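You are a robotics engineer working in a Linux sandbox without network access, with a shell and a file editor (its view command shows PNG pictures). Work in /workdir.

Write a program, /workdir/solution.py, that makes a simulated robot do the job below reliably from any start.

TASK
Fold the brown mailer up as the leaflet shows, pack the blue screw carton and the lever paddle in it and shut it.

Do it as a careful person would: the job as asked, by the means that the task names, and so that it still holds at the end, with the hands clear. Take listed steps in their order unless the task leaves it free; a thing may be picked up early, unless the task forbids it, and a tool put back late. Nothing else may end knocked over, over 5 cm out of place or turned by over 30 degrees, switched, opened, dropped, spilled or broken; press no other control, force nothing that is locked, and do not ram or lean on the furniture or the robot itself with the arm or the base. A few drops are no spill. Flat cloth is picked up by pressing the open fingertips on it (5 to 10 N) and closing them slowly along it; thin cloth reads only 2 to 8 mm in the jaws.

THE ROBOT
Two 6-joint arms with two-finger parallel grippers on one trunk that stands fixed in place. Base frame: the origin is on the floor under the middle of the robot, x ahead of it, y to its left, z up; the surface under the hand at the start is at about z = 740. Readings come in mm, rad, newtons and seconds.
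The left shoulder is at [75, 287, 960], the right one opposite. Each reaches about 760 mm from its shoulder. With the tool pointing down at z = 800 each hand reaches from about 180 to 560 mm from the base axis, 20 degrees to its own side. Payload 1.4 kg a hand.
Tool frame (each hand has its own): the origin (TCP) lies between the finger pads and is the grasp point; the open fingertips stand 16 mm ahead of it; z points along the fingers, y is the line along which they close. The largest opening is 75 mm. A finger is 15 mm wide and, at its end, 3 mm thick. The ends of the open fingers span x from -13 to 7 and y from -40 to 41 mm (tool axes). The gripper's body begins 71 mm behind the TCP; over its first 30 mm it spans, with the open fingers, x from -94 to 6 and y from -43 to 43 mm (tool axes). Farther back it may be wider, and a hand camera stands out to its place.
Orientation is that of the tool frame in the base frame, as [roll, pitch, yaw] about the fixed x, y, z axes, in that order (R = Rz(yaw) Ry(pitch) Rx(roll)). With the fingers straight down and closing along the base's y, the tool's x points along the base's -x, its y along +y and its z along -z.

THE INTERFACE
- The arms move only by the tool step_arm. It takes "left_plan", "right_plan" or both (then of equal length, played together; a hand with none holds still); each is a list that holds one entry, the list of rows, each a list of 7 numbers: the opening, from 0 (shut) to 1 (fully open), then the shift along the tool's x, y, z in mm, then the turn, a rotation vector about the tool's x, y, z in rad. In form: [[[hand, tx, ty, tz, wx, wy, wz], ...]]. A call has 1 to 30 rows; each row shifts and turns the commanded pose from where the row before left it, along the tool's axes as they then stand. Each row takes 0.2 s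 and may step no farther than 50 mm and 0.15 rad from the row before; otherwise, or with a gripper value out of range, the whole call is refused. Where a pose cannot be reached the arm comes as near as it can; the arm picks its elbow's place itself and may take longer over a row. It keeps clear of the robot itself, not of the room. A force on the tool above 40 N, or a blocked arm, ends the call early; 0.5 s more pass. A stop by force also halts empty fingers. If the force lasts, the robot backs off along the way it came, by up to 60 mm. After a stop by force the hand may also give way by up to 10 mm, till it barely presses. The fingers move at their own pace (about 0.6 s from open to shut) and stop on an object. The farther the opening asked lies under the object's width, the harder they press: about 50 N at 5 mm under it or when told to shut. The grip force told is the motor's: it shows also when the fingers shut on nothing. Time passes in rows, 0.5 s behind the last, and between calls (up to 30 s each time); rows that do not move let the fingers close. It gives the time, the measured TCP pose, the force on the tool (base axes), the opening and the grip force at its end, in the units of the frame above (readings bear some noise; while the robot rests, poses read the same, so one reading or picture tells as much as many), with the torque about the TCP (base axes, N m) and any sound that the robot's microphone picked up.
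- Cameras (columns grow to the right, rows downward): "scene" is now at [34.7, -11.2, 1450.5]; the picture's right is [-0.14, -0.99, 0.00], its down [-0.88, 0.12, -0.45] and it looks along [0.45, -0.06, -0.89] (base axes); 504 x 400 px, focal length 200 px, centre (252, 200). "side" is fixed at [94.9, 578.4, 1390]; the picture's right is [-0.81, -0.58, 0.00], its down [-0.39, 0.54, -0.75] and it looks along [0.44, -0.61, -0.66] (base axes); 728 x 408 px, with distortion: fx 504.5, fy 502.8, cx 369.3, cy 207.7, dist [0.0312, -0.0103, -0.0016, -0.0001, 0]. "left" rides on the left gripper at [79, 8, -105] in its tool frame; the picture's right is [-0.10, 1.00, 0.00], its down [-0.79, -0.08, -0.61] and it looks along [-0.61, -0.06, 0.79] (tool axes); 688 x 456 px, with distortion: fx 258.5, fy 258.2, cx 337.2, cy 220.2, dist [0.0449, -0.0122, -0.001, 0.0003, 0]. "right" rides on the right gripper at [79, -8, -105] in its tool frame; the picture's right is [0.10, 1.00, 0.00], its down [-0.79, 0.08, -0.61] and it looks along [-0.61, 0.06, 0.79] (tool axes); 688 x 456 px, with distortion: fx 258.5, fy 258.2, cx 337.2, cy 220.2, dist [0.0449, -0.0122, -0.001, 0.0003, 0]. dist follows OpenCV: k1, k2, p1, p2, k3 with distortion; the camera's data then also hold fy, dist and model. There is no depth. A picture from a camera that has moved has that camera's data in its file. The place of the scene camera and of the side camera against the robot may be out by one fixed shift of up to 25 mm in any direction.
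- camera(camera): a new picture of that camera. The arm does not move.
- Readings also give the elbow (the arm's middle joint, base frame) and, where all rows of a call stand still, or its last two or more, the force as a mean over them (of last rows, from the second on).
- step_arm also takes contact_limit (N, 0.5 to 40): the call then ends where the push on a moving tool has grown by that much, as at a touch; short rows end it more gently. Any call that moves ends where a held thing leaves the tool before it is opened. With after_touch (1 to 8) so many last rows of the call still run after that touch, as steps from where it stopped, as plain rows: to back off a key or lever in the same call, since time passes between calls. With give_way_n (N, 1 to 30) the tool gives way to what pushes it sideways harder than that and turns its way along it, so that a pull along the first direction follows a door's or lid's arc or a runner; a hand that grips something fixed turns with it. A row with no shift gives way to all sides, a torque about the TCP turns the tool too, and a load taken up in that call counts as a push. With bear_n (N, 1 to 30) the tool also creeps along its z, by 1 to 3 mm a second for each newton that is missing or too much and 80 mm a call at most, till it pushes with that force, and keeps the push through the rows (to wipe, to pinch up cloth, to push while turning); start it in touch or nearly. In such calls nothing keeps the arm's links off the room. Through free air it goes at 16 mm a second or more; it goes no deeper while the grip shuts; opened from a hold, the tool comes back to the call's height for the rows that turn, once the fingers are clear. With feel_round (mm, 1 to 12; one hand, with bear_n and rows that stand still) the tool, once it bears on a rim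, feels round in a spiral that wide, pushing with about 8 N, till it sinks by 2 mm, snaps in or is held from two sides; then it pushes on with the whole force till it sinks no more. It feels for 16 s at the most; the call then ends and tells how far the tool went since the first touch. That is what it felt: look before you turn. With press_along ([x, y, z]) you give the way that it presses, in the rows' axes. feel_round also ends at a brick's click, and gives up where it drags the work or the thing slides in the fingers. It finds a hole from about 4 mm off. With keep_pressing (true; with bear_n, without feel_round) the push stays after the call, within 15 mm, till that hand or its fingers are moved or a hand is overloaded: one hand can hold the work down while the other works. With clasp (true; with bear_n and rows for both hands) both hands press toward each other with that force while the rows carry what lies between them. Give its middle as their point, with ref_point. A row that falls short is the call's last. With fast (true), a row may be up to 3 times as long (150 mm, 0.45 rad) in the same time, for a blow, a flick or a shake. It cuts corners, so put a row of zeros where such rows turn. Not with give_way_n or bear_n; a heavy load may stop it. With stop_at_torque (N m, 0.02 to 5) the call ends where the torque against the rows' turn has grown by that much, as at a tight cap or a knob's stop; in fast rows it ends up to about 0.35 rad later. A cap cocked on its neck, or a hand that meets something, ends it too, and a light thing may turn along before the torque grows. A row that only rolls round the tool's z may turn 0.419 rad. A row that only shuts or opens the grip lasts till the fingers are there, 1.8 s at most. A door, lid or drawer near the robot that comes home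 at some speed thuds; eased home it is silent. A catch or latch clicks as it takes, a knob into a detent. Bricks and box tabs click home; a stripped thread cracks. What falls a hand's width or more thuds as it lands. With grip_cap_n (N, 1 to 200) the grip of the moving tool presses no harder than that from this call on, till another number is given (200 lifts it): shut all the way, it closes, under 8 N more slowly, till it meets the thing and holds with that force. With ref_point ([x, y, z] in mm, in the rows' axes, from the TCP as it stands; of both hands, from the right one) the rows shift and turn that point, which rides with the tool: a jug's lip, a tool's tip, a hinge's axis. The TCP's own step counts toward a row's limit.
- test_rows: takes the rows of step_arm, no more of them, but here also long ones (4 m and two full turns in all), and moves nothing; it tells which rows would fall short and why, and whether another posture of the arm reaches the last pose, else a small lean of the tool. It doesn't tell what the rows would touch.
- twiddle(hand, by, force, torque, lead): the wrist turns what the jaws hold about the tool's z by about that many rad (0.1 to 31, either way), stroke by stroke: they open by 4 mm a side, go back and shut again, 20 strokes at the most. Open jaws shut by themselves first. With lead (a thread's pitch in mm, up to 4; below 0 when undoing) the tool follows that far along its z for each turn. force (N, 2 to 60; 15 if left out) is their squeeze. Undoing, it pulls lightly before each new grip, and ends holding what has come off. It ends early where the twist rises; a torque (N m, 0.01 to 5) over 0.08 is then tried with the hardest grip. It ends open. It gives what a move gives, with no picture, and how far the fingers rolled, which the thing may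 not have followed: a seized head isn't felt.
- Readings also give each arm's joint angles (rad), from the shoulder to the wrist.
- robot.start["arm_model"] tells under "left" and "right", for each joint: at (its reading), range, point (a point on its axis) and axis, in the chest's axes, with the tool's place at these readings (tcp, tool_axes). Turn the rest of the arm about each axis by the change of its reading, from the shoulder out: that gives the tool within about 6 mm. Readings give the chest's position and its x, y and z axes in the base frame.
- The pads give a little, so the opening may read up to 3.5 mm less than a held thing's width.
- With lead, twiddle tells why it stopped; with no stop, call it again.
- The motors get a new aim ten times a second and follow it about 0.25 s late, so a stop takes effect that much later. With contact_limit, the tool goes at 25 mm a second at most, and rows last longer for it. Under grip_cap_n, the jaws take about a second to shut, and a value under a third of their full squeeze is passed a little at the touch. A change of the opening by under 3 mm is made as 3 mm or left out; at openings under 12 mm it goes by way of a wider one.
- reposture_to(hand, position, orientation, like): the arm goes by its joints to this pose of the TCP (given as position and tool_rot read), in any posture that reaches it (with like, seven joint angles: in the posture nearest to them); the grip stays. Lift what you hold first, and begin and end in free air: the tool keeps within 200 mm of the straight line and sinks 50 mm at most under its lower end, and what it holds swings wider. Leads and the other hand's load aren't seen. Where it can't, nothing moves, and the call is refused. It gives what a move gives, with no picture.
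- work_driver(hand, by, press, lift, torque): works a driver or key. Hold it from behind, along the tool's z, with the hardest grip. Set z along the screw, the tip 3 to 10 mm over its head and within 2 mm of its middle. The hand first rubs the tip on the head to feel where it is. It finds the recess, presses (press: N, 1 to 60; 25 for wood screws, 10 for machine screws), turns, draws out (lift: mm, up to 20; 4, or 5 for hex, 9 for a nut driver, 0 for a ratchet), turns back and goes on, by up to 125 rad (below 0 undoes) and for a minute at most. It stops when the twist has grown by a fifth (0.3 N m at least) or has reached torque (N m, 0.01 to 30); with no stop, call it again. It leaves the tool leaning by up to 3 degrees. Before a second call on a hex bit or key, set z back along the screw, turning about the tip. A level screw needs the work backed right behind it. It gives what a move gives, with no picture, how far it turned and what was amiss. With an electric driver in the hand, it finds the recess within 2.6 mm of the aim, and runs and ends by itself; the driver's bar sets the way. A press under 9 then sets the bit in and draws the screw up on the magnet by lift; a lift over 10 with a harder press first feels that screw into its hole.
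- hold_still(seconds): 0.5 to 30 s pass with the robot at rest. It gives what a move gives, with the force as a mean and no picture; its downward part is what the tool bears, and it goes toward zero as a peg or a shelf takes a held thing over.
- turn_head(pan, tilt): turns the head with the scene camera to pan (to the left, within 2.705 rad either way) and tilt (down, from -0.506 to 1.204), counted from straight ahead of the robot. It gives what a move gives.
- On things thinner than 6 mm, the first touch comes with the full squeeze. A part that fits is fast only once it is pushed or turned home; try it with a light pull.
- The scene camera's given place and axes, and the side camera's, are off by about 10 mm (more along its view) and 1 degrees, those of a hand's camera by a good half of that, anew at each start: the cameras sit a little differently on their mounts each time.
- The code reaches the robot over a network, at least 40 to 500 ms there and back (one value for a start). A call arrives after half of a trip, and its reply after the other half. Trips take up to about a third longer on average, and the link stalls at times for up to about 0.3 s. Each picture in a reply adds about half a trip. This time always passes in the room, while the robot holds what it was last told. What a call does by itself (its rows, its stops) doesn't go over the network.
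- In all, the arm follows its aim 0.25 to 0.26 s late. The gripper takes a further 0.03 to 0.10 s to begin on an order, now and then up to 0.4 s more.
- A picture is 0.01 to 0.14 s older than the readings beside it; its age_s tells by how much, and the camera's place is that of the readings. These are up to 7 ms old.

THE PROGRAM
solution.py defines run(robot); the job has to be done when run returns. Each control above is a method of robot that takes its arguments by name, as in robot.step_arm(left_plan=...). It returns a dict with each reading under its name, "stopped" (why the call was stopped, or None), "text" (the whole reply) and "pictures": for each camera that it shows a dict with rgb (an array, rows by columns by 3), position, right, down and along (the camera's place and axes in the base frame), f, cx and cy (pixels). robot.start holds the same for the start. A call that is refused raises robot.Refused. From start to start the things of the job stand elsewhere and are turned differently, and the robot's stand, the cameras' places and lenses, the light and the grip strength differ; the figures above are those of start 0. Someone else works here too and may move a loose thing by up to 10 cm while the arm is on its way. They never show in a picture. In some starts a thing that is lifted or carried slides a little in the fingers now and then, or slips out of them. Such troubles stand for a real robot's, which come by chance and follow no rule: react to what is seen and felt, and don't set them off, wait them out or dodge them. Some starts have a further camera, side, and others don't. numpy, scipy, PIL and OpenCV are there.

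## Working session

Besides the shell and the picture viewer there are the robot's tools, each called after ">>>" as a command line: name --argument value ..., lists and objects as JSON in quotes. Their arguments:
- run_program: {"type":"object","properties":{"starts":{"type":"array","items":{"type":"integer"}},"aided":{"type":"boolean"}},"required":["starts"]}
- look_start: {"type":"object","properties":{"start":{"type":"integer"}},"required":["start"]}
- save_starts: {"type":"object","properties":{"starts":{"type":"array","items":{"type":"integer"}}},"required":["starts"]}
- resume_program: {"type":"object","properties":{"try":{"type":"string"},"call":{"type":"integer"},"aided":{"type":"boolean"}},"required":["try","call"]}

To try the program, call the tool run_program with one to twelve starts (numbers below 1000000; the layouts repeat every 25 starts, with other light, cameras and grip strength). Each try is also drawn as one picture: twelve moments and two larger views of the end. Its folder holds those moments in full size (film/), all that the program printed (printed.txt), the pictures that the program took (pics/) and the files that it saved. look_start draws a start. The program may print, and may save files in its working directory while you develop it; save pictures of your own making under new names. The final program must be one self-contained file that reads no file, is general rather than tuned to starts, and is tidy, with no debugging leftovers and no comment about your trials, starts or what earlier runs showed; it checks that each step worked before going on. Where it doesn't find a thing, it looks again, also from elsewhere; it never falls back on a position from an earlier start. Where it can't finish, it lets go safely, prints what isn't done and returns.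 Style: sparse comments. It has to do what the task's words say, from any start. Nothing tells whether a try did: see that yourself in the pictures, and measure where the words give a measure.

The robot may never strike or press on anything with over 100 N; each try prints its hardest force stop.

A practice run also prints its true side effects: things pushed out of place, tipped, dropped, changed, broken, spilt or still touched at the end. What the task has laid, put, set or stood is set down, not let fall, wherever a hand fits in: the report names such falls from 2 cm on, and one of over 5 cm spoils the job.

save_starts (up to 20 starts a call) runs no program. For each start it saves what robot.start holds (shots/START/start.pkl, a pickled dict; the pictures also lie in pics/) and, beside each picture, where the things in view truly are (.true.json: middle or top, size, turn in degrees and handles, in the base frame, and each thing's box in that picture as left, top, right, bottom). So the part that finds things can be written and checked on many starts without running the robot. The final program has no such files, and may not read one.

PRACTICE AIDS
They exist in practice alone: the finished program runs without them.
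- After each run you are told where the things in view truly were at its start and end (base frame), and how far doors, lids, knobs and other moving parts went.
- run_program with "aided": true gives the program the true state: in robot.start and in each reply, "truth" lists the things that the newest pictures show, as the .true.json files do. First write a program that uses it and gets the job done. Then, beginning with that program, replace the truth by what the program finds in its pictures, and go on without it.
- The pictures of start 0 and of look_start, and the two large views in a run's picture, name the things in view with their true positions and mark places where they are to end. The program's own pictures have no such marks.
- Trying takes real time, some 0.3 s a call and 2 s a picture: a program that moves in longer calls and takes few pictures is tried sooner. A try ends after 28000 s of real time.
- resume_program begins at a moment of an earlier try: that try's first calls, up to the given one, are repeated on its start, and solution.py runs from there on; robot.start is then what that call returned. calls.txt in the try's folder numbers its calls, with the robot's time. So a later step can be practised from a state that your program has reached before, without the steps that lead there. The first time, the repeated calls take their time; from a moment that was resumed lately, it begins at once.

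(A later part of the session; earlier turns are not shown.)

```bash
cd /workdir; cat dev/p1_core.py
```

```text
"""Folds the roll-end mailer, packs the screw carton and the lever paddle, and shuts the lid."""
import re

import cv2
import numpy as np
from scipy.optimize import least_squares
from scipy.spatial.transform import Rotation

TABLE = 740.0
CARD = 3.0
JOINTS = [0, 1, 3, 4, 5, 6]
STIFFNESS = np.array([80, 80, 80, 10, 10, 10.0])
TIP = np.array([1.5, 0, 16.0])
BENT_ELBOW = 0.9  # with a straighter elbow the joints' friction reads as a large force
UP = np.array([0, 0, 1.0])


class Failed(Exception):
    pass


# ---------------------------------------------------------------- geometry

def turn(v):
    return Rotation.from_rotvec(v).as_matrix()


def turn_of(R):
    return Rotation.from_matrix(R).as_rotvec()


def about(axis, degrees):
    return turn(np.radians(degrees) * np.asarray(axis, float))


def pose(p=(0, 0, 0), R=None):
    T = np.eye(4)
    T[:3, 3] = p
    if R is not None:
        T[:3, :3] = R
    return T


def inv(T):
    return pose(-T[:3, :3].T @ T[:3, 3], T[:3, :3].T)


def apply(T, P):
    return np.asarray(P, float) @ T[:3, :3].T + T[:3, 3]


def nudge(x):
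    return pose(x[:3], turn(np.asarray(x[3:6]) / 1000))


def flat(x, y, yaw):
    return pose([x, y, TABLE], about(UP, yaw))


def yaw_of(T):
    return np.degrees(np.arctan2(T[1, 0], T[0, 0]))


def wrap(degrees):
    return (degrees + 180) % 360 - 180


def facing(heading=0, pitch=0, roll=0):
    """Fingers down, camera looking along heading; pitch swings them that way, roll to its left."""
    return about(UP, heading) @ about([1, 0, 0], roll) @ about([0, -1, 0], pitch) @ np.diag([-1.0, 1, -1])


def raised(T, dz):
    return pose(T[:3, 3] + dz * UP, T[:3, :3])


def between(A, B, t):
    R = A[:3, :3] @ turn(turn_of(A[:3, :3].T @ B[:3, :3]) * t)
    return pose(A[:3, 3] + (B[:3, 3] - A[:3, 3]) * t, R)


def gap(A, B):
    return np.linalg.norm(A[:3, 3] - B[:3, 3]), np.linalg.norm(turn_of(A[:3, :3].T @ B[:3, :3]))


def unit(v):
    v = np.asarray(v, float)
    return v / (np.linalg.norm(v, axis=-1, keepdims=True) + 1e-9)


# ---------------------------------------------------------------- arms

class Arm:
    """One arm: its kinematics, its calibration and its joint friction."""

    press = 0
    SPREAD = np.array([10, 10, 8, 15, 15, 15, 20, 30, 30, 45, 35, 25, 5, 5, 8, 12, 12, 12, 2, 1.5, 1.5])
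    PRIOR = np.r_[np.zeros(18), 4, 1.5, 1.5]

    def __init__(self, name, start):
        self.name, self.side = name, 1 if name == "left" else -1
        model = start["arm_model"][name]
        chest = pose(start["chest position"], np.array(start["chest axes"]).T)
        self.zero = np.array(model["at"])[JOINTS]
        self.range = np.array(model["range"])[JOINTS]
        self.points = apply(chest, np.array(model["point"])[JOINTS])
        self.axes = unit(np.array(model["axis"])[JOINTS] @ chest[:3, :3].T)
        self.home = chest @ pose(model["tcp"], Rotation.from_matrix(np.array(model["tool_axes"]).T).as_matrix())
        self.mount = inv(self.home) @ Picture(start["pictures"][name]).place
        self.cal = self.PRIOR.copy()
        self.q, self.aim = self.zero.copy(), self.zero.copy()
        self.sent = self.home.copy()
        self.drag = {1: np.array([6, 21, 12, 19, 19, 15.0]) / 1000, -1: np.array([-6, -26, -19, -19, -19, -15.0]) / 1000}
        self.grip, self.press = 1.0, 0
        self.opening = 75.0
        self.goal = self.tip()

    def chain(self, q):
        T, axes, points = np.eye(4), [], []
        for R, p, a in zip(turn(self.axes * (q - self.zero)[:, None]), self.points, self.axes):
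            axes.append(T[:3, :3] @ a)
            points.append(T[:3, :3] @ p + T[:3, 3])
            T = T @ pose(p - R @ p, R)
        return T @ self.home, np.array(axes), np.array(points)

    def jacobian(self, q, point=(0, 0, 0)):
        T, axes, points = self.chain(q)
        T = T @ pose(point)
        return T, np.vstack([np.cross(axes, T[:3, 3] - points).T, axes.T])

    def footing(self, cal):
        centre = pose([400, 0, 800])
        return centre @ nudge(cal[:6]) @ inv(centre)

    def lag(self):
        return self.aim - self.q

    def links(self, q=None, lag=None, cal=None):
        """Joint angles of the links: the readings, less the gears' play, plus the offsets."""
        q, lag = self.q if q is None else q, self.lag() if lag is None else lag
        cal = self.cal if cal is None else cal
        return q + (cal[6:12] - np.r_[cal[18:21], 0, 0, 0] * np.tanh(lag / 0.005)) / 1000

    def tool(self, q=None, lag=None, cal=None):
        cal = self.cal if cal is None else cal
        return self.footing(cal) @ self.chain(self.links(q, lag, cal))[0]

    def tip(self):
        return self.tool() @ pose(TIP)

    def camera(self, q=None, lag=None, cal=None):
        cal = self.cal if cal is None else cal
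        return self.tool(q, lag, cal) @ self.mount @ nudge(cal[12:18])

    def solve(self, T, q):
        """Link angles that put the fingertips at T, and how far they miss."""
        T = inv(self.footing(self.cal)) @ T
        limits = self.range + self.cal[6:12, None] / 1000 + [0.05, -0.05]
        limits[2, 0] = BENT_ELBOW
        weight = np.array([1, 1, 1, 200, 200, 200.0])
        for _ in range(50):
            F, J = self.jacobian(q, TIP)
            error = np.r_[T[:3, 3] - F[:3, 3], turn_of(T[:3, :3] @ F[:3, :3].T)] * weight
            if np.linalg.norm(error) < 0.05:
                break
            J = J * weight[:, None]
            step = np.linalg.solve(J.T @ J + 25 * np.eye(6), J.T @ error)
            q = np.clip(q + step * min(1, 0.4 / np.abs(step).max()), limits[:, 0], limits[:, 1])
        return q, np.linalg.norm(error)

    def reaches(self, T):
        return self.solve(T, self.links())[1] < 1

    def bearing(self, spot):
        d = np.asarray(spot)[:2] - self.points[0, :2]
        return np.degrees(np.arctan2(d[1], d[0]))

    def leaning(self, spot, heading, lean=0, sway=0, room=0):
        """A pose with the fingers leant away from the shoulder, and further if the reach needs it."""
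        out = about(UP, self.bearing(spot))
        for extra in range(0, 70, 3):
            T = pose(spot, out @ about([1, 0, 0], sway) @ about([0, -1, 0], lean + extra) @ out.T @ facing(heading))
            if self.reaches(T) and self.reaches(raised(T, room)):
                return T
        raise Failed(f"the {self.name} hand cannot reach {np.round(spot)}")

    def eased(self, T):
        """T, tipped away from the shoulder as far as the reach needs."""
        axis = about(UP, self.bearing(T[:3, 3])) @ [0, -1, 0]
        for extra in range(0, 70, 3):
            P = pose(T[:3, 3], about(axis, extra) @ T[:3, :3])
            if self.reaches(raised(P, 10)):
                return P
        raise Failed(f"the {self.name} hand cannot reach {np.round(T[:3, 3])}")

    def above(self, T, height):
        return self.eased(raised(T, TABLE + height - T[2, 3]))

    def load(self, q):
        T, J = self.jacobian(q, [-44, 0, -130])
        return np.array([1, 0.35 + 0.65 * abs(J[2, 1]) / 380, 1, 1, 1, 1])

    def strength(self, T, most=30):
        """How hard the soft joints can press down at T before the arm counts as blocked."""
        q = self.solve(T, self.links())[0]
        J = self.jacobian(q, TIP)[1]
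        give = J[:3] @ (J[2] / 1000 / STIFFNESS)
        return min(most, 100 / np.linalg.norm(give))

    def aims(self, path, pushes):
        """Motor aims along a path of fingertip poses, leading each joint by its friction."""
        q = self.links()
        extreme, way, out = q.copy(), np.zeros(6), []
        slack = np.array([1.2, 1.5, 1.5, 3, 4, 6]) / 1000
        play = np.r_[self.cal[18:21], 0, 0, 0] / 1000
        for T, push in zip(path, pushes):
            q, miss = self.solve(T, q)
            if miss > 12:
                raise Failed(f"the {self.name} hand cannot reach {np.round(T[:3, 3])}")
            moved = q - extreme
            way = np.where(np.abs(moved) > slack, np.sign(moved), way)
            extreme = np.where(moved * way > 0, q, extreme)
            ahead, behind = self.drag[1] * self.load(q) + play, self.drag[-1] * self.load(q) - play
            lead = np.where(way > 0, ahead, np.where(way < 0, behind, np.clip(self.lag(), 0.6 * behind, 0.6 * ahead)))
            if push is not None:
                lead = lead + self.jacobian(q, TIP)[1][:len(push)].T @ push / 1000 / STIFFNESS
            out.append(np.clip(q - self.cal[6:12] / 1000 + lead, self.range[:, 0] + 0.004, self.range[:, 1] - 0.004))
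        self.way = way
        return out

    def learn(self, before):
        """Updates the friction from a move through free air."""
        lag = self.lag() / self.load(self.q)
        for j in range(6):
            way = int(self.way[j])
            if way and (self.q[j] - before[j]) * way > 0.004 and 0.3 < lag[j] / self.drag[way][j] < 2.2:
                self.drag[way][j] += 0.3 * (lag[j] - self.drag[way][j])


class Rig:
    """Both arms and the cameras."""
    clicks = 0

    def __init__(self, robot):
        self.robot = robot
        self.left, self.right = Arm("left", robot.start), Arm("right", robot.start)
        self.arms = (self.left, self.right)
        self.clicks = 0

    def take(self, reply):
        for arm in self.arms:
            arm.q = np.array(reply[arm.name + "_joint angles"])[JOINTS]
            arm.opening = reply[arm.name + "_opening"]
        self.clicks += str(reply.get("heard")).count("click")
        return reply

    def send(self, aims, grips=None, carrying=False, **options):
        """Plays motor aims, one per row, for one or both arms."""
        grips = grips or {}
        rows, last, origin = {arm: [] for arm in aims}, {arm: arm.sent for arm in aims}, []
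        for i in range(max(map(len, aims.values()))):
            new = {arm: arm.chain(q[min(i, len(q) - 1)])[0] for arm, q in aims.items()}
            parts = 1 + max(int(max(d / 49, a / 0.147)) for d, a in (gap(last[arm], new[arm]) for arm in aims))
            for arm in aims:
                if arm in grips:
                    arm.grip = grips[arm][min(i, len(grips[arm]) - 1)]
                steps = [between(last[arm], new[arm], k / parts) for k in range(parts + 1)]
                for A, B in zip(steps, steps[1:]):
                    D = inv(A) @ B
                    rows[arm].append([float(v) for v in np.r_[arm.grip, D[:3, 3], turn_of(D[:3, :3])]])
            last, origin = new, origin + [i] * parts
        for k in range(0, len(origin), 30):
            reply = self.take(self.robot.step_arm(**{arm.name + "_plan": [r[k:k + 30]] for arm, r in rows.items()}, **options))
            trouble = reply["stopped"] or next((key for key in reply if "reach" in key or "short" in key), None)
            if not trouble:
                continue
            holders = [arm for arm in self.arms if arm.press and arm not in aims]
            self.resync(self.arms)
            for arm in holders:
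                self.bear(arm, arm.press)
            if not ("left the tool" in trouble and not carrying or any(arm.name in trouble for arm in holders)):
                raise Failed(f"a move was cut short: {trouble} {reply.get(trouble, '')}")
            row = re.search(r"row (\d+)", trouble)
            i = origin[min(k + int(row[1]) - 1 if row else k + 29, len(origin) - 1)]
            aims, grips = ({arm: v[min(i, len(v) - 1):] for arm, v in d.items()} for d in (aims, grips))
            return self.send(aims, grips, **options)
        for arm, q in aims.items():
            arm.sent, arm.aim = last[arm], q[-1]

    def bear(self, arm, force):
        """Presses down where the fingertips stand, and keeps that up."""
        arm.press = 0
        for share in (0.6, 1, 1):
            self.follow({arm: [arm.tip()]}, push={arm: -share * force * UP})
        arm.press = force

    def resync(self, arms):
        for arm in arms:
            arm.aim, arm.sent = arm.q.copy(), arm.chain(arm.q)[0]
            arm.goal = arm.tip()

    def follow(self, paths, push=None, grips=None, free=False, rest=1, **options):
        """Takes the fingertips along paths (a pose per row), pushing with the given forces."""
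        aims, before = {}, {}
        for arm, path in paths.items():
            force = (push or {}).get(arm)
            forces = [None] * len(path) if force is None else np.broadcast_to(force, (len(path), np.shape(force)[-1]))
            aims[arm] = arm.aims(path, forces)
            aims[arm] += aims[arm][-1:] * rest
            before[arm] = arm.q
        self.send(aims, grips, **options)
        for arm, path in paths.items():
            arm.goal = path[-1]
            if free:
                arm.learn(before[arm])

    def line(self, start, poses, step):
        path = []
        for B in poses:
            distance, angle = gap(start, B)
            count = max(1, int(np.ceil(max(distance / step, angle / min(0.13, step / 100)))))
            path += [between(start, B, (i + 1) / count) for i in range(count)]
            start = B
        return path

    def move(self, goals, step=40, free=True, exact=0, **options):
        """Straight lines through one or more poses for each arm; exact is a tolerance in mm."""
        paths = {arm: self.line(arm.goal, T if isinstance(T, list) else [T], step) for arm, T in goals.items()}
        self.follow(paths, free=free, **options)
        for _ in range(3 if exact else 0):
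            off = {arm: [arm.goal] for arm in goals if gap(arm.tip(), arm.goal)[0] > exact}
            if not off:
                break
            self.trim(off)

    def travel(self, goals, **options):
        """Goes by the joints, rising on the way where the fingertips would dip."""
        paths = {}
        for arm, poses in goals.items():
            paths[arm], start = [], arm.goal
            a = arm.solve(start, arm.links())[0]
            for end in poses if isinstance(poses, list) else [poses]:
                b = arm.solve(end, a)[0]
                distance, angle = gap(start, end)
                count = 1 + int(max(distance / 40, angle / 0.125))
                for t in np.arange(1, count) / count:
                    T = arm.footing(arm.cal) @ arm.chain(a + (b - a) * t)[0] @ pose(TIP)
                    lifted = raised(T, max(0, min(start[2, 3], end[2, 3]) - T[2, 3]))
                    paths[arm].append(lifted if arm.solve(lifted, a + (b - a) * t)[1] < 5 else T)
                paths[arm].append(end)
                a, start = b, end
        self.follow(paths, free=True, **options)

    def trim(self, arms):
        aims = {}
        for arm in arms:
            miss = arm.solve(arm.goal, arm.links())[0] - arm.links()
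            fresh = arm.aims([arm.goal], [None])[0]
            onward = (miss * arm.lag() > 0) & (np.abs(arm.lag()) > 0.5 * np.abs(fresh - arm.q - miss))
            aims[arm] = [np.where(onward, arm.aim + miss, fresh)] * 2
        self.send(aims)

    def jaws(self, grips, **options):
        self.send({arm: [arm.aim] * 2 for arm in grips}, {arm: [g] for arm, g in grips.items()}, **options)

    def look(self, arm=None):
        name = arm.name if arm else "scene"
        picture = Picture(self.robot.camera(camera=name)["pictures"][name])
        if arm:
            T, J = arm.jacobian(arm.q)
            now = picture.place @ inv(arm.mount)
            arm.q = arm.q + np.linalg.solve(J, np.r_[now[:3, 3] - T[:3, 3], turn_of(now[:3, :3] @ T[:3, :3].T)])
            picture.arm, picture.q, picture.lag, picture.place = arm, arm.q.copy(), arm.lag(), arm.camera()
        return picture


# ---------------------------------------------------------------- pictures

class Picture:
    def __init__(self, data):
        self.rgb = np.asarray(data["rgb"])
        self.focal = np.array([data["f"], data.get("fy", data["f"])])
        self.centre = np.array([data["cx"], data["cy"]])
        self.dist = np.array(data.get("dist", [0] * 5), float)
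        axes = Rotation.from_matrix(np.array([data["right"], data["down"], data["along"]]).T).as_matrix()
        self.place = pose(data["position"], axes)
        self.arm = None

    def project(self, P, place=None):
        T = self.place if place is None else place
        c = (np.asarray(P, float) - T[:3, 3]) @ T[:3, :3]
        x, y = (c[..., i] / np.maximum(c[..., 2], 1e-2) for i in (0, 1))
        k1, k2, p1, p2, _ = self.dist
        r = np.minimum(x * x + y * y, 3.2)
        k = 1 + k1 * r + k2 * r * r
        xy = np.stack([x * k + 2 * p1 * x * y + p2 * (r + 2 * x * x), y * k + p1 * (r + 2 * y * y) + 2 * p2 * x * y], -1)
        return self.centre + self.focal * xy

    def sample(self, image, uv, outside=np.nan):
        uv = np.clip(uv, -1e4, 1e4).astype(np.float32)
        return cv2.remap(image, uv[..., 0], uv[..., 1], cv2.INTER_LINEAR, borderValue=(outside,) * 3)

    def channels(self):
        """Brightness, red over blue, and that ratio relative to the card's own."""
        if not hasattr(self, "cache"):
            rgb = cv2.GaussianBlur(self.rgb.astype(np.float32), (0, 0), 0.7)
            light, red = rgb.mean(2) + 8, rgb[..., 0] - rgb[..., 2]
            warmth = red / light
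            warm = warmth[(warmth > 0.3) & (light > 45)]
            self.cache = light, red, warmth - (np.median(warm) if warm.size > 300 else 0.55)
        return self.cache
```

```bash
cd /workdir; cat dev/p3_job.py
```

```text
# ---------------------------------------------------------------- the job

class Job(Rig):
    def __init__(self, robot):
        super().__init__(robot)
        self.views, self.blanks, self.tips = [], [], {}
        self.box = None

    def at(self, x, y, z, heading=0, pitch=0, roll=0):
        """A fingertip pose in the box's frame; heading counts from the direction of the lid."""
        return self.box @ pose([x, y, z], facing(90 + heading, pitch, roll))

    def where(self, arm):
        return apply(inv(self.box), arm.tip()[:3, 3])

    def parked(self, arm):
        return pose([290, arm.side * 420, 950], facing(arm.side * 10))

    def park(self, *arms):
        self.travel({arm: [raised(arm.goal, max(0, 900 - arm.goal[2, 3])), self.parked(arm)] for arm in arms or self.arms})

    def find_blank(self):
        self.park()
        for pan, tilt in ((0, 1.1), (0.25, 1.0), (-0.25, 1.0)):
            self.take(self.robot.turn_head(pan=pan, tilt=tilt))
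            self.scene = self.look()
            blank = search_blank(self.scene)
            if blank is not None:
                self.box = fit_blank([self.scene], blank, outline(), (4, 3, 2))[0]
                return
        raise Failed("the flat mailer is not in sight")

    def viewpoint(self, arm, target, height, swing, lean, sway):
        """A pose from which the hand's camera sees the target above its own fingers."""
        spot = target + height * UP
        for _ in range(4):
            T = arm.leaning(spot, arm.bearing(spot) + arm.side * swing, lean, arm.side * sway)
            camera = T @ pose(-TIP) @ arm.mount
            ray = camera[:3, :3] @ [0, -0.3, 1]
            spot = spot + 0.8 * (target - camera[:3, 3] - ray * (target[2] - camera[2, 3]) / ray[2])
            spot[0] = max(spot[0], 260)
        return T

    def survey(self, stations):
        """Both hands look at the flat blank from several sides; this calibrates them."""
        model, index = outline(), len(self.blanks)
        self.blanks.append(self.box)
        middle = apply(self.box, [0, 50, 0])
        for arm in self.arms:
            pictures = []
            for dx, dy, *station in stations:
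                T = self.viewpoint(arm, middle + [dx, arm.side * dy, 0], *station)
                self.travel({arm: T})
                pictures.append(self.look(arm))
                fit = fit_camera(pictures[-1], inv(self.box) @ pictures[-1].place, model)
                if fit:
                    self.views.append((pictures[-1], *fit, index))
            if arm not in self.tips:
                self.tips[arm] = fingertip_pixels(pictures)
            self.park(arm)
        self.blanks, misfit = calibrate(self.arms, self.views, self.tips, self.blanks)
        self.box = self.blanks[-1]
        note("calibration", np.round(misfit, 1), *(np.round(a.cal, 1) for a in self.arms))
        for arm in self.arms:
            arm.goal = arm.tip()


STATIONS = [(-60, 110, 150, 0, 0, 0), (-40, 60, 110, 50, 5, -20), (0, 30, 130, 95, 10, 10), (0, -40, 70, 30, 25, 15),
            (-70, 0, 100, -20, -10, -10), (-30, 30, 140, -60, 10, 15), (20, 90, 90, -95, 20, -10), (-40, 120, 60, -20, 30, 0),
            (-90, 20, 60, -50, 5, 15)]


def down(force):
    return np.array([0, 0, -float(force), 0, 0, 0])


class Fork:
    """Poses of a hand whose jaws open across a crease: u runs along the flat flap, z out of the card."""

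    def __init__(self, arm, frame, way=None, pitch=0):
        self.frame, self.pitch = frame, pitch
        self.floor = CARD / 2 + 5.5 * abs(np.sin(np.radians(pitch)))
        self.way = way or (1 if wrap(yaw_of(frame) - arm.bearing(frame[:3, 3])) < 0 else -1)
        self.force = arm.strength(self(0, 0, 0, 70), 28)

    def __call__(self, u, z, lean=0, width=0, pitch=None, along=0):
        """The inner fingertip at (u, z); lean points the fingers outward."""
        a = np.radians(lean)
        spot = [u + width / 2 * np.cos(a), self.way * along, z + width / 2 * np.sin(a)]
        return self.frame @ pose(spot, facing(90 * self.way, self.pitch if pitch is None else pitch, -self.way * lean))

    def weight(self, T, downward, inward, offset):
        """A push, in shares of the full one, that acts that far toward the inner finger."""
        force = -self.force * (downward * UP + inward * self.frame[:3, 0])
        return np.r_[force, np.cross(T[:3, 1] * self.way * offset, force)]


class Folder(Job):
    angles = {}

    def hinge(self, name, along=0):
        return self.box @ folded(self.angles)[PANELS[name][0]] @ CREASES[name][0] @ pose([0, along, 0])

    def approach(self, goals, height=70, **options):
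        """Travels to well above the poses and comes down to just over them."""
        self.travel({arm: raised(T, height) for arm, T in goals.items()}, **options)
        self.move({arm: raised(T, 7) for arm, T in goals.items()}, step=18, free=False)

    def land(self, goals, force, **options):
        self.follow({arm: [raised(T, z) for z in (4, 1.5, 0, 0)] for arm, T in goals.items()},
                    push={arm: [down(f * force) for f in (0, 0.2, 0.6, 1)] for arm in goals}, **options)

    def rise(self, *arms, height=70):
        self.follow({arm: [raised(arm.tip(), z) for z in (0, 4, 15, 40, height)] for arm in arms})

    def plant(self, arm, fork, u):
        """Stands the open fingers astride a flap with the weight on the inner one, just behind the crease."""
        T = fork(u, fork.floor, -2.3, 75)
        self.move({arm: raised(T, 6)}, step=12, free=False, grips={arm: [1]}, grip_cap_n=200, exact=1.5)
        self.follow({arm: [raised(T, h) for h in (3, 0, 0)]}, push={arm: [fork.weight(T, f, 0, 0) for f in (0.05, 0.25, 0.55)]})
        for _ in range(2):
            self.follow({arm: [arm.tip()]}, push={arm: fork.weight(T, 1, 0.1, 22)})
        return Fork(arm, arm.tip() @ inv(T) @ fork.frame @ pose([u, 0, 0]), fork.way, fork.pitch)

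    def squeeze(self, arm, fork, width):
        T = fork(0, fork.floor, -2.5, width)
        self.follow({arm: [T]}, push={arm: fork.weight(T, 1, 0.14, 0.3 * width)}, grips={arm: [0]}, grip_cap_n=0.44 * fork.force, rest=3)

    def stroke(self, arm, fork, top):
        """Tips a squeezed flap up by rolling the hand over the inner finger, lets go and rolls back."""
        held = arm.opening
        path = [fork(0, fork.floor, a, held) for a in [0, 4, 9, *np.linspace(15, top, 2 + int((top - 15) / 7))]]
        self.follow({arm: path}, push={arm: [fork.weight(T, 1, 0.16, held / 2) for T in path]})
        dbg('stroke', arm, fork.frame)
        if arm.opening < 8 and held < 60:
            return
        widths = np.r_[np.linspace(arm.opening, 75, 2 + int((75 - arm.opening) / 20))[1:], 75]
        path = [fork(0, fork.floor, top, w) for w in widths] + [fork(0, fork.floor, a, 75) for a in np.linspace(top, -2.3, 2 + int(top / 7))[1:]]
        self.follow({arm: path}, push={arm: [fork.weight(T, 0.85, 0, 30) for T in path]}, grips={arm: widths / 75}, grip_cap_n=200)

    def pinch_up(self, arm, fork):
        """Goes on shutting the jaws, so that the flap's edge climbs the outer finger till the flap stands."""
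        for _ in range(8):
            before = arm.opening
            if before < 7:
                return True
            widths = np.maximum(arm.opening - np.array([4, 8, 12]), CARD)
            path = [fork(0, fork.floor, 0, w) for w in widths]
            self.follow({arm: path}, push={arm: [fork.weight(T, min(1, 0.5 + w / 75), 0.08, w / 2) for T, w in zip(path, widths)]}, rest=0)
            dbg('pinching', arm, fork.frame)
            if arm.opening > before - 2:
                return False

    def carry(self, arm, fork, goal):
        """Slides the mailer to goal by the standing wall in the jaws."""
        grip = inv(self.box) @ fork(-CARD / 2, 4, 0, CARD)
        distance, angle = gap(self.box, goal)
        count = 2 + int(max(distance / 20, angle / 0.09))
        self.follow({arm: [raised(between(self.box, goal, k / count) @ grip, 5) for k in range(count + 1)] + [goal @ grip]}, rest=2)
        B = arm.tip() @ inv(grip)
        self.box = flat(B[0, 3], B[1, 3], yaw_of(B))
        self.jaws({arm: 0.8}, grip_cap_n=200)
        self.rise(arm, height=100)

    def slant(self, spot, azimuth=0, lean=0, heading=0):
        """A fingertip pose in the box's frame, the fingers leant toward azimuth; both angles count left from the lid's way."""
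        toward = about(UP, 90 + azimuth)
        return self.box @ pose(spot, toward @ about([0, -1, 0], lean) @ toward.T @ facing(90 + heading))

    def hold(self, arm, T):
        """Pins the card to the table with the shut fingers."""
        force = arm.strength(T)
        note('hold', force)
        self.approach({arm: T}, grips={arm: [0]}, grip_cap_n=200)
        self.follow({arm: [raised(T, h) for h in (4, 1, 0, 0)]}, push={arm: [down(f) for f in (0, 3, 7, 10)]})
        self.bear(arm, force)

    def release(self, arm, height=60):
        arm.press = 0
        self.follow({arm: [raised(arm.tip(), z) for z in (0, 6, 16, 35, height)]}, push={arm: [down(f) for f in (8, 0, 0, 0, 0)]})

    def fork(self, arm, frame, top, way=None):
        """The most upright way for this hand to work across a crease, or None."""
        for pitch in (0, 6, -6, 12, -12, 18, -18, 24, -24, 30, -30, 35):
            fork = Fork(arm, frame, way, pitch)
            poses = [raised(fork(-5, 3, 0, 75), 70), fork(-10, 3, 0, 0), fork(5, 3, top + 4, 75), fork(-10, 3, top + 4, 60)]
            if all(arm.reaches(T) for T in poses):
                return fork

    def lift(self, arm, fork, length, tops):
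        u = max(-8, length - 70)
        self.approach({arm: fork(u, fork.floor, -2.3, 75)}, grips={arm: [1]})
        note('lift', fork.pitch, fork.force)
        fork = self.plant(arm, fork, u)
        for top in tops:
            self.squeeze(arm, fork, length - u - 2)
            if DRY[0]: arm.opening = 64
            self.stroke(arm, fork, top)
        return fork

    def sweep(self, arm, crease, stations, orient, stiffness, step=14, rest=1):
        """Pushes a flap round its crease; a station is (place along the crease, angle, radius).

        orient is the hand's orientation, or one for each station.
        """
        turns = [pose(R=R) for R in np.broadcast_to(orient, (len(stations), 3, 3))]
        path, pushes = [], []
        for a, b, A, B in zip(stations, stations[1:], turns, turns[1:]):
            length = max(abs(b[0] - a[0]), np.radians(abs(b[1] - a[1])) * b[2], abs(b[2] - a[2]))
            count = 1 + int(max(length / step, gap(A, B)[1] / 0.12))
            rub = 0.3 * np.clip((b[2] - a[2]) / 10, -1, 1)
            for t in np.arange(1, count + 1) / count:
                along, angle, radius = np.add(a, t * np.subtract(b, a))
                c, s = np.cos(np.radians(angle)), np.sin(np.radians(angle))
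                path.append(pose(apply(crease, [radius * c, along, radius * s]), between(A, B, t)[:3, :3]))
                force = stiffness * np.clip(10 + angle, 0, 29 + 0.4 * angle) / radius * (b[1] > a[1])
                pushes.append(crease[:3, :3] @ [-s + rub * c, 0, c + rub * s] * force)
        self.follow({arm: path}, push={arm: pushes}, rest=rest)

    def polar(self, arm, crease):
        x, _, z = apply(inv(crease), arm.tip()[:3, 3])
        return np.degrees(np.arctan2(z, x)) % 360, np.hypot(x, z)

    def flatten(self, arm, crease, goal=163):
        """Bears down on a wall that leans over the floor, so that it springs back no further than upright."""
        for share in (0.7, 1, 1, 1, 1):
            angle = np.radians(self.polar(arm, crease)[0])
            way = crease[:3, :3] @ [-np.sin(angle), 0, np.cos(angle)]
            self.follow({arm: [arm.tip()]}, push={arm: share * arm.strength(arm.tip(), 26) * way}, rest=2)
            dbg(f'flatten {np.round(self.polar(arm, crease))}', arm, crease)
            if self.polar(arm, crease)[0] > goal:
                break

    def fold_ear(self, arm, s, f):
        """Swings an ear flat against its wall; s is 1 on the right and f is 1 at the back."""
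        x, z = np.array([s, 0, 0]), np.array([0, -f, 0])
        crease = self.box @ pose([s * 90, f * HALF_DEPTH, CARD / 2], about([1, 0, 0], -f * SAG[f]) @ np.c_[x, np.cross(z, x), z])
        for k, (retreat, path) in enumerate(EAR_PATHS[f]):
            stations = [(s * f * height, angle, radius) for height, angle, radius, *_ in path]
            poses = [arm.eased(pose(apply(crease, about([0, -1, 0], angle) @ [radius, along, 0]),
                                    self.slant([0, 0, 0], s * azimuth, lean, s * heading)[:3, :3]))
                     for (along, angle, radius), (*_, azimuth, lean, heading) in zip(stations, path)]
            turns = [T[:3, :3] for T in poses]
            outside = pose(poses[0][:3, 3] + self.box[:3, :3] @ [s * 50, 0, 0], turns[0])
            if k == 0:
                self.travel({arm: arm.above(outside, 85)}, grips={arm: [0]})
            self.move({arm: [arm.above(outside, 40), poses[0]]}, step=22)
            dbg('start', arm, crease)
            self.sweep(arm, crease, stations, turns, 0.8, step=9, rest=2)
            dbg('end', arm, crease, ('scene',))
            if retreat:
                back = [(along, angle, radius + 6) for along, angle, radius in stations[:-retreat - 1:-1]]
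                self.sweep(arm, crease, back, turns[:-retreat - 1:-1], 0, step=20, rest=0)
            self.follow({arm: [arm.tip() @ pose([0, 0, -d]) for d in (12, 35, 65)]}, rest=0)
        dbg('back', arm, crease)

    def turn_ear(self, arm, s):
        """Takes a front ear between the nearly shut jaws, turns it in beyond square and leaves it square."""
        def fork(angle, radius, pitch, aside=0, height=41, sag=6):
            wall = self.box @ pose([s * 90, -HALF_DEPTH, CARD / 2], about([1, 0, 0], sag) @ about(UP, 90 - s * (90 - angle)))
            return wall @ pose([radius, s * aside, height], facing(0, pitch))

        start = fork(12, 24, -16, -24, sag=2)
        self.travel({arm: raised(start, 55)}, grips={arm: [0.72]})
        self.move({arm: start}, step=18, free=False, exact=3)
        dbg('start', arm, None)
        path = [fork(12, r, -16, aside, sag=3) for r, aside in ((27, -21), (30, -17), (33, -12), (35, -7), (36, -4))]
        self.follow({arm: path}, grips={arm: [0.6, 0.45, 0.3, 0.16, 0.06]}, rest=2)
        dbg('caught', arm, None)
        pitch = lambda angle: np.interp(angle, (12, 60, 110, 158), (-16, 4, 18, 24))
        self.follow({arm: [fork(a, 36 + a / 27, pitch(a)) for a in np.linspace(12, 163, 21)]}, rest=2)
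        dbg('turned', arm, None)
        self.follow({arm: [fork(a, 40, 22, sag=sag) for a, sag in zip(np.linspace(148, 96, 6), np.linspace(6, 0, 6))]})
        dbg('square', arm, None)
        self.follow({arm: [arm.tip()]}, grips={arm: [0.3]})
        self.rise(arm, height=70)

    def right_wall(self, arm, f, sag):
        """Takes the front or back wall by the ear on this hand's side and turns it upright."""
        s = -arm.side
        hinge = self.box @ pose([0, f * HALF_DEPTH, CARD / 2])
        grip = inv(hinge) @ self.at(s * 90, f * 27, 33, 0, 24 + 6 * f)
        path = [hinge @ pose(R=about([1, 0, 0], -f * a)) @ grip for a in np.linspace(sag, -6, 3 + int(sag / 5))]
        self.travel({arm: raised(path[0], 55)}, grips={arm: [0.45]})
        self.move({arm: path[0]}, step=18, free=False)
        self.jaws({arm: 0}, grip_cap_n=14)
        dbg('ear pinched', arm, None)
        self.follow({arm: path[1:]}, push={arm: self.box[:3, :3] @ [0, -1.5 * f, -3]}, rest=2)
        dbg('righted', arm, None)

    def let_go(self, arm, opening=0.35, height=70):
        arm.press = 0
        T = arm.tip()
        self.follow({arm: [T] * 4 + [raised(T, 1)] * 2}, grips={arm: [arm.grip] * 3 + [opening]}, grip_cap_n=200)
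        self.rise(arm, height=height)

    def steady(self, arm):
        """One hand pins the floor on its own side, clear of walls and lid."""
        s = -arm.side
        T = self.slant([s * 30, -19, 4], s * 60, 28, s * 22)
        self.travel({arm: [raised(arm.goal, max(0, TABLE + 110 - arm.goal[2, 3])), raised(T, 110)]}, grips={arm: [0]})
        self.hold(arm, T)

    def lift_side(self, arm):
        s = -arm.side
        self.lift(arm, Fork(arm, self.hinge(("inner", s), -30 * s), s, 14), 65.3, (28, 30))
        self.rise(arm, height=95)

    def roll_side(self, arm):
        s = -arm.side
        fork = Fork(arm, self.hinge(("outer", s)), s)
        start = fork(*ROLL[0][:6])
        self.travel({arm: raised(start, 85)}, grips={arm: [0]})
        self.move({arm: start}, step=15, free=False)
        self.trace(arm, fork, ROLL[:9])
        dbg('over', arm, fork.frame, (arm.name,))
        self.trace(arm, fork, ROLL[8:], rest=2)
        dbg('in', arm, fork.frame, (arm.name,))
        return self.latch(arm, fork.frame)

    def latch(self, arm, crease):
        """Works the tabs into their slots: the rail behind the fingers drags the rim down, the jaws draw the tabs over."""
        outward, clicks = crease[:3, 0], self.clicks

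        def drag(weight, inward, opening, cap, lean=0, tips=6):
            T = arm.tip()
            T = pose(T[:3, 3] - 2.5 * UP + 0.2 * (tips - inward) * outward, about(crease[:3, 1], -lean) @ T[:3, :3])
            force = -weight * UP - inward * outward
            self.follow({arm: [T]}, push={arm: np.r_[force + tips * outward, np.cross(T[:3, :3] @ RAIL, force)]},
                        grips={arm: [opening / 75]}, grip_cap_n=cap, rest=2)
            dbg(f'drag {weight} {inward} {opening} {cap}', arm, crease)

        drag(12, 0, 15, 200, tips=0)
        drag(20, 2, 15, 200, tips=0)
        drag(22, 8, 15, 200, tips=0)
        for _ in range(4):
            drag(20, 6, 0, 28, tips=8)
            drag(20, 6, 0, 200, tips=8)
            for _ in range(3):
                if self.clicks == clicks:
                    drag(24, 14, 0, 2, lean=2)
            if self.clicks == clicks:
                drag(24, 10, 22, 200, tips=0)
            if self.clicks > clicks:
                return True

    def clamp_side(self, arm):
        """Takes the finished side wall between the jaws and holds the mailer down by it."""
        s = -arm.side
        T = self.at(s * 89.5, 0, 30, 0, 24)
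        self.travel({arm: [raised(arm.goal, max(0, TABLE + 100 - arm.goal[2, 3])), raised(T, 70)]}, grips={arm: [0.5]}, grip_cap_n=200)
        self.move({arm: T}, step=18, free=False)
        self.jaws({arm: 0}, grip_cap_n=25)
        self.bear(arm, 16)

    def trace(self, arm, fork, stations, step=12, **options):
        """Takes the inner fingertip through stations: a fork's six numbers, then the push along u and z."""
        rows = []
        for a, b in zip(stations, stations[1:]):
            change = np.subtract(b, a)
            count = 1 + int(max(np.abs(change[:6]) / [step, step, 7, 16, 7, step]))
            rows += [a + change * k / count for k in range(1, count + 1)]
        self.follow({arm: [fork(*row[:6]) for row in rows]}, push={arm: [fork.frame[:3, :3] @ [row[6], 0, row[7]] for row in rows]},
                    grips={arm: [row[3] / 75 for row in rows]}, **options)


# How far the back (1) and front (-1) walls tend to lean outward, in degrees.
SAG = {1: 14, -1: 5}

# For each stroke: how many stations to go back by, then stations of the fingertip's height, angle and radius
# with the azimuth, lean and heading of the fingers.
EAR_PATHS = {
    1: [(0, [(22, -66, 64, 95, 44, -10), (24, -46, 36, 95, 44, -10), (26, -12, 28, 95, 46, -12), (28, 32, 25, 88, 50, -18), (28, 76, 26, 78, 53, -24)]),
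        (4, [(28, 6, 56, 88, 50, 88), (28, 22, 33, 88, 50, 88), (28, 60, 26, 85, 50, 85), (26, 90, 26, 75, 50, 80), (22, 118, 26, 60, 50, 75),
             (18, 140, 27, 50, 48, 75), (15, 158, 29, 42, 46, 68)])],
    -1: [(4, [(14, -75, 48, 48, 36, 60), (14, -45, 35, 48, 36, 60), (16, -12, 29, 50, 40, 60), (18, 32, 26, 60, 45, 60), (18, 76, 26, 75, 44, 60),
              (15, 118, 28, 92, 36, 60), (12, 156, 30, 120, 27, 60)])],
}

# The inner fingertip's way round a side wall's crease: u, z, lean, jaw width, pitch, along, push along u and z.
ROLL = [(160, 8, -52, 0, 20, 10, 0, 0), (108, 3, -52, 0, 20, 10, -0.8, 0), (97, 21, -52, 0, 22, 10, -0.5, 0.5),
        (75, 44, -46, 0, 30, 15, -0.7, 0.9), (42, 73, -38, 0, 40, 22, -1.3, 0.7), (42, 73, -38, 50, 40, 22, -1.3, 0.7),
        (2, 86, -32, 50, 46, 28, -2, 0), (-21, 85, -26, 50, 48, 30, -2, -1.2), (-36, 75, -22, 50, 48, 30, -1, -2.5),
        (-36, 62, -18, 48, 48, 30, 0, -3), (-33, 45, -10, 42, 48, 30, 0.5, -3), (-24, 30, -3, 30, 48, 32, 0.5, -2),
        (-18, 24, 0, 22, 49, 33, 0, -2), (-11, 21, 0, 15, 49, 33, 0, -4)]
RAIL = np.array([4, 0, -87])
```

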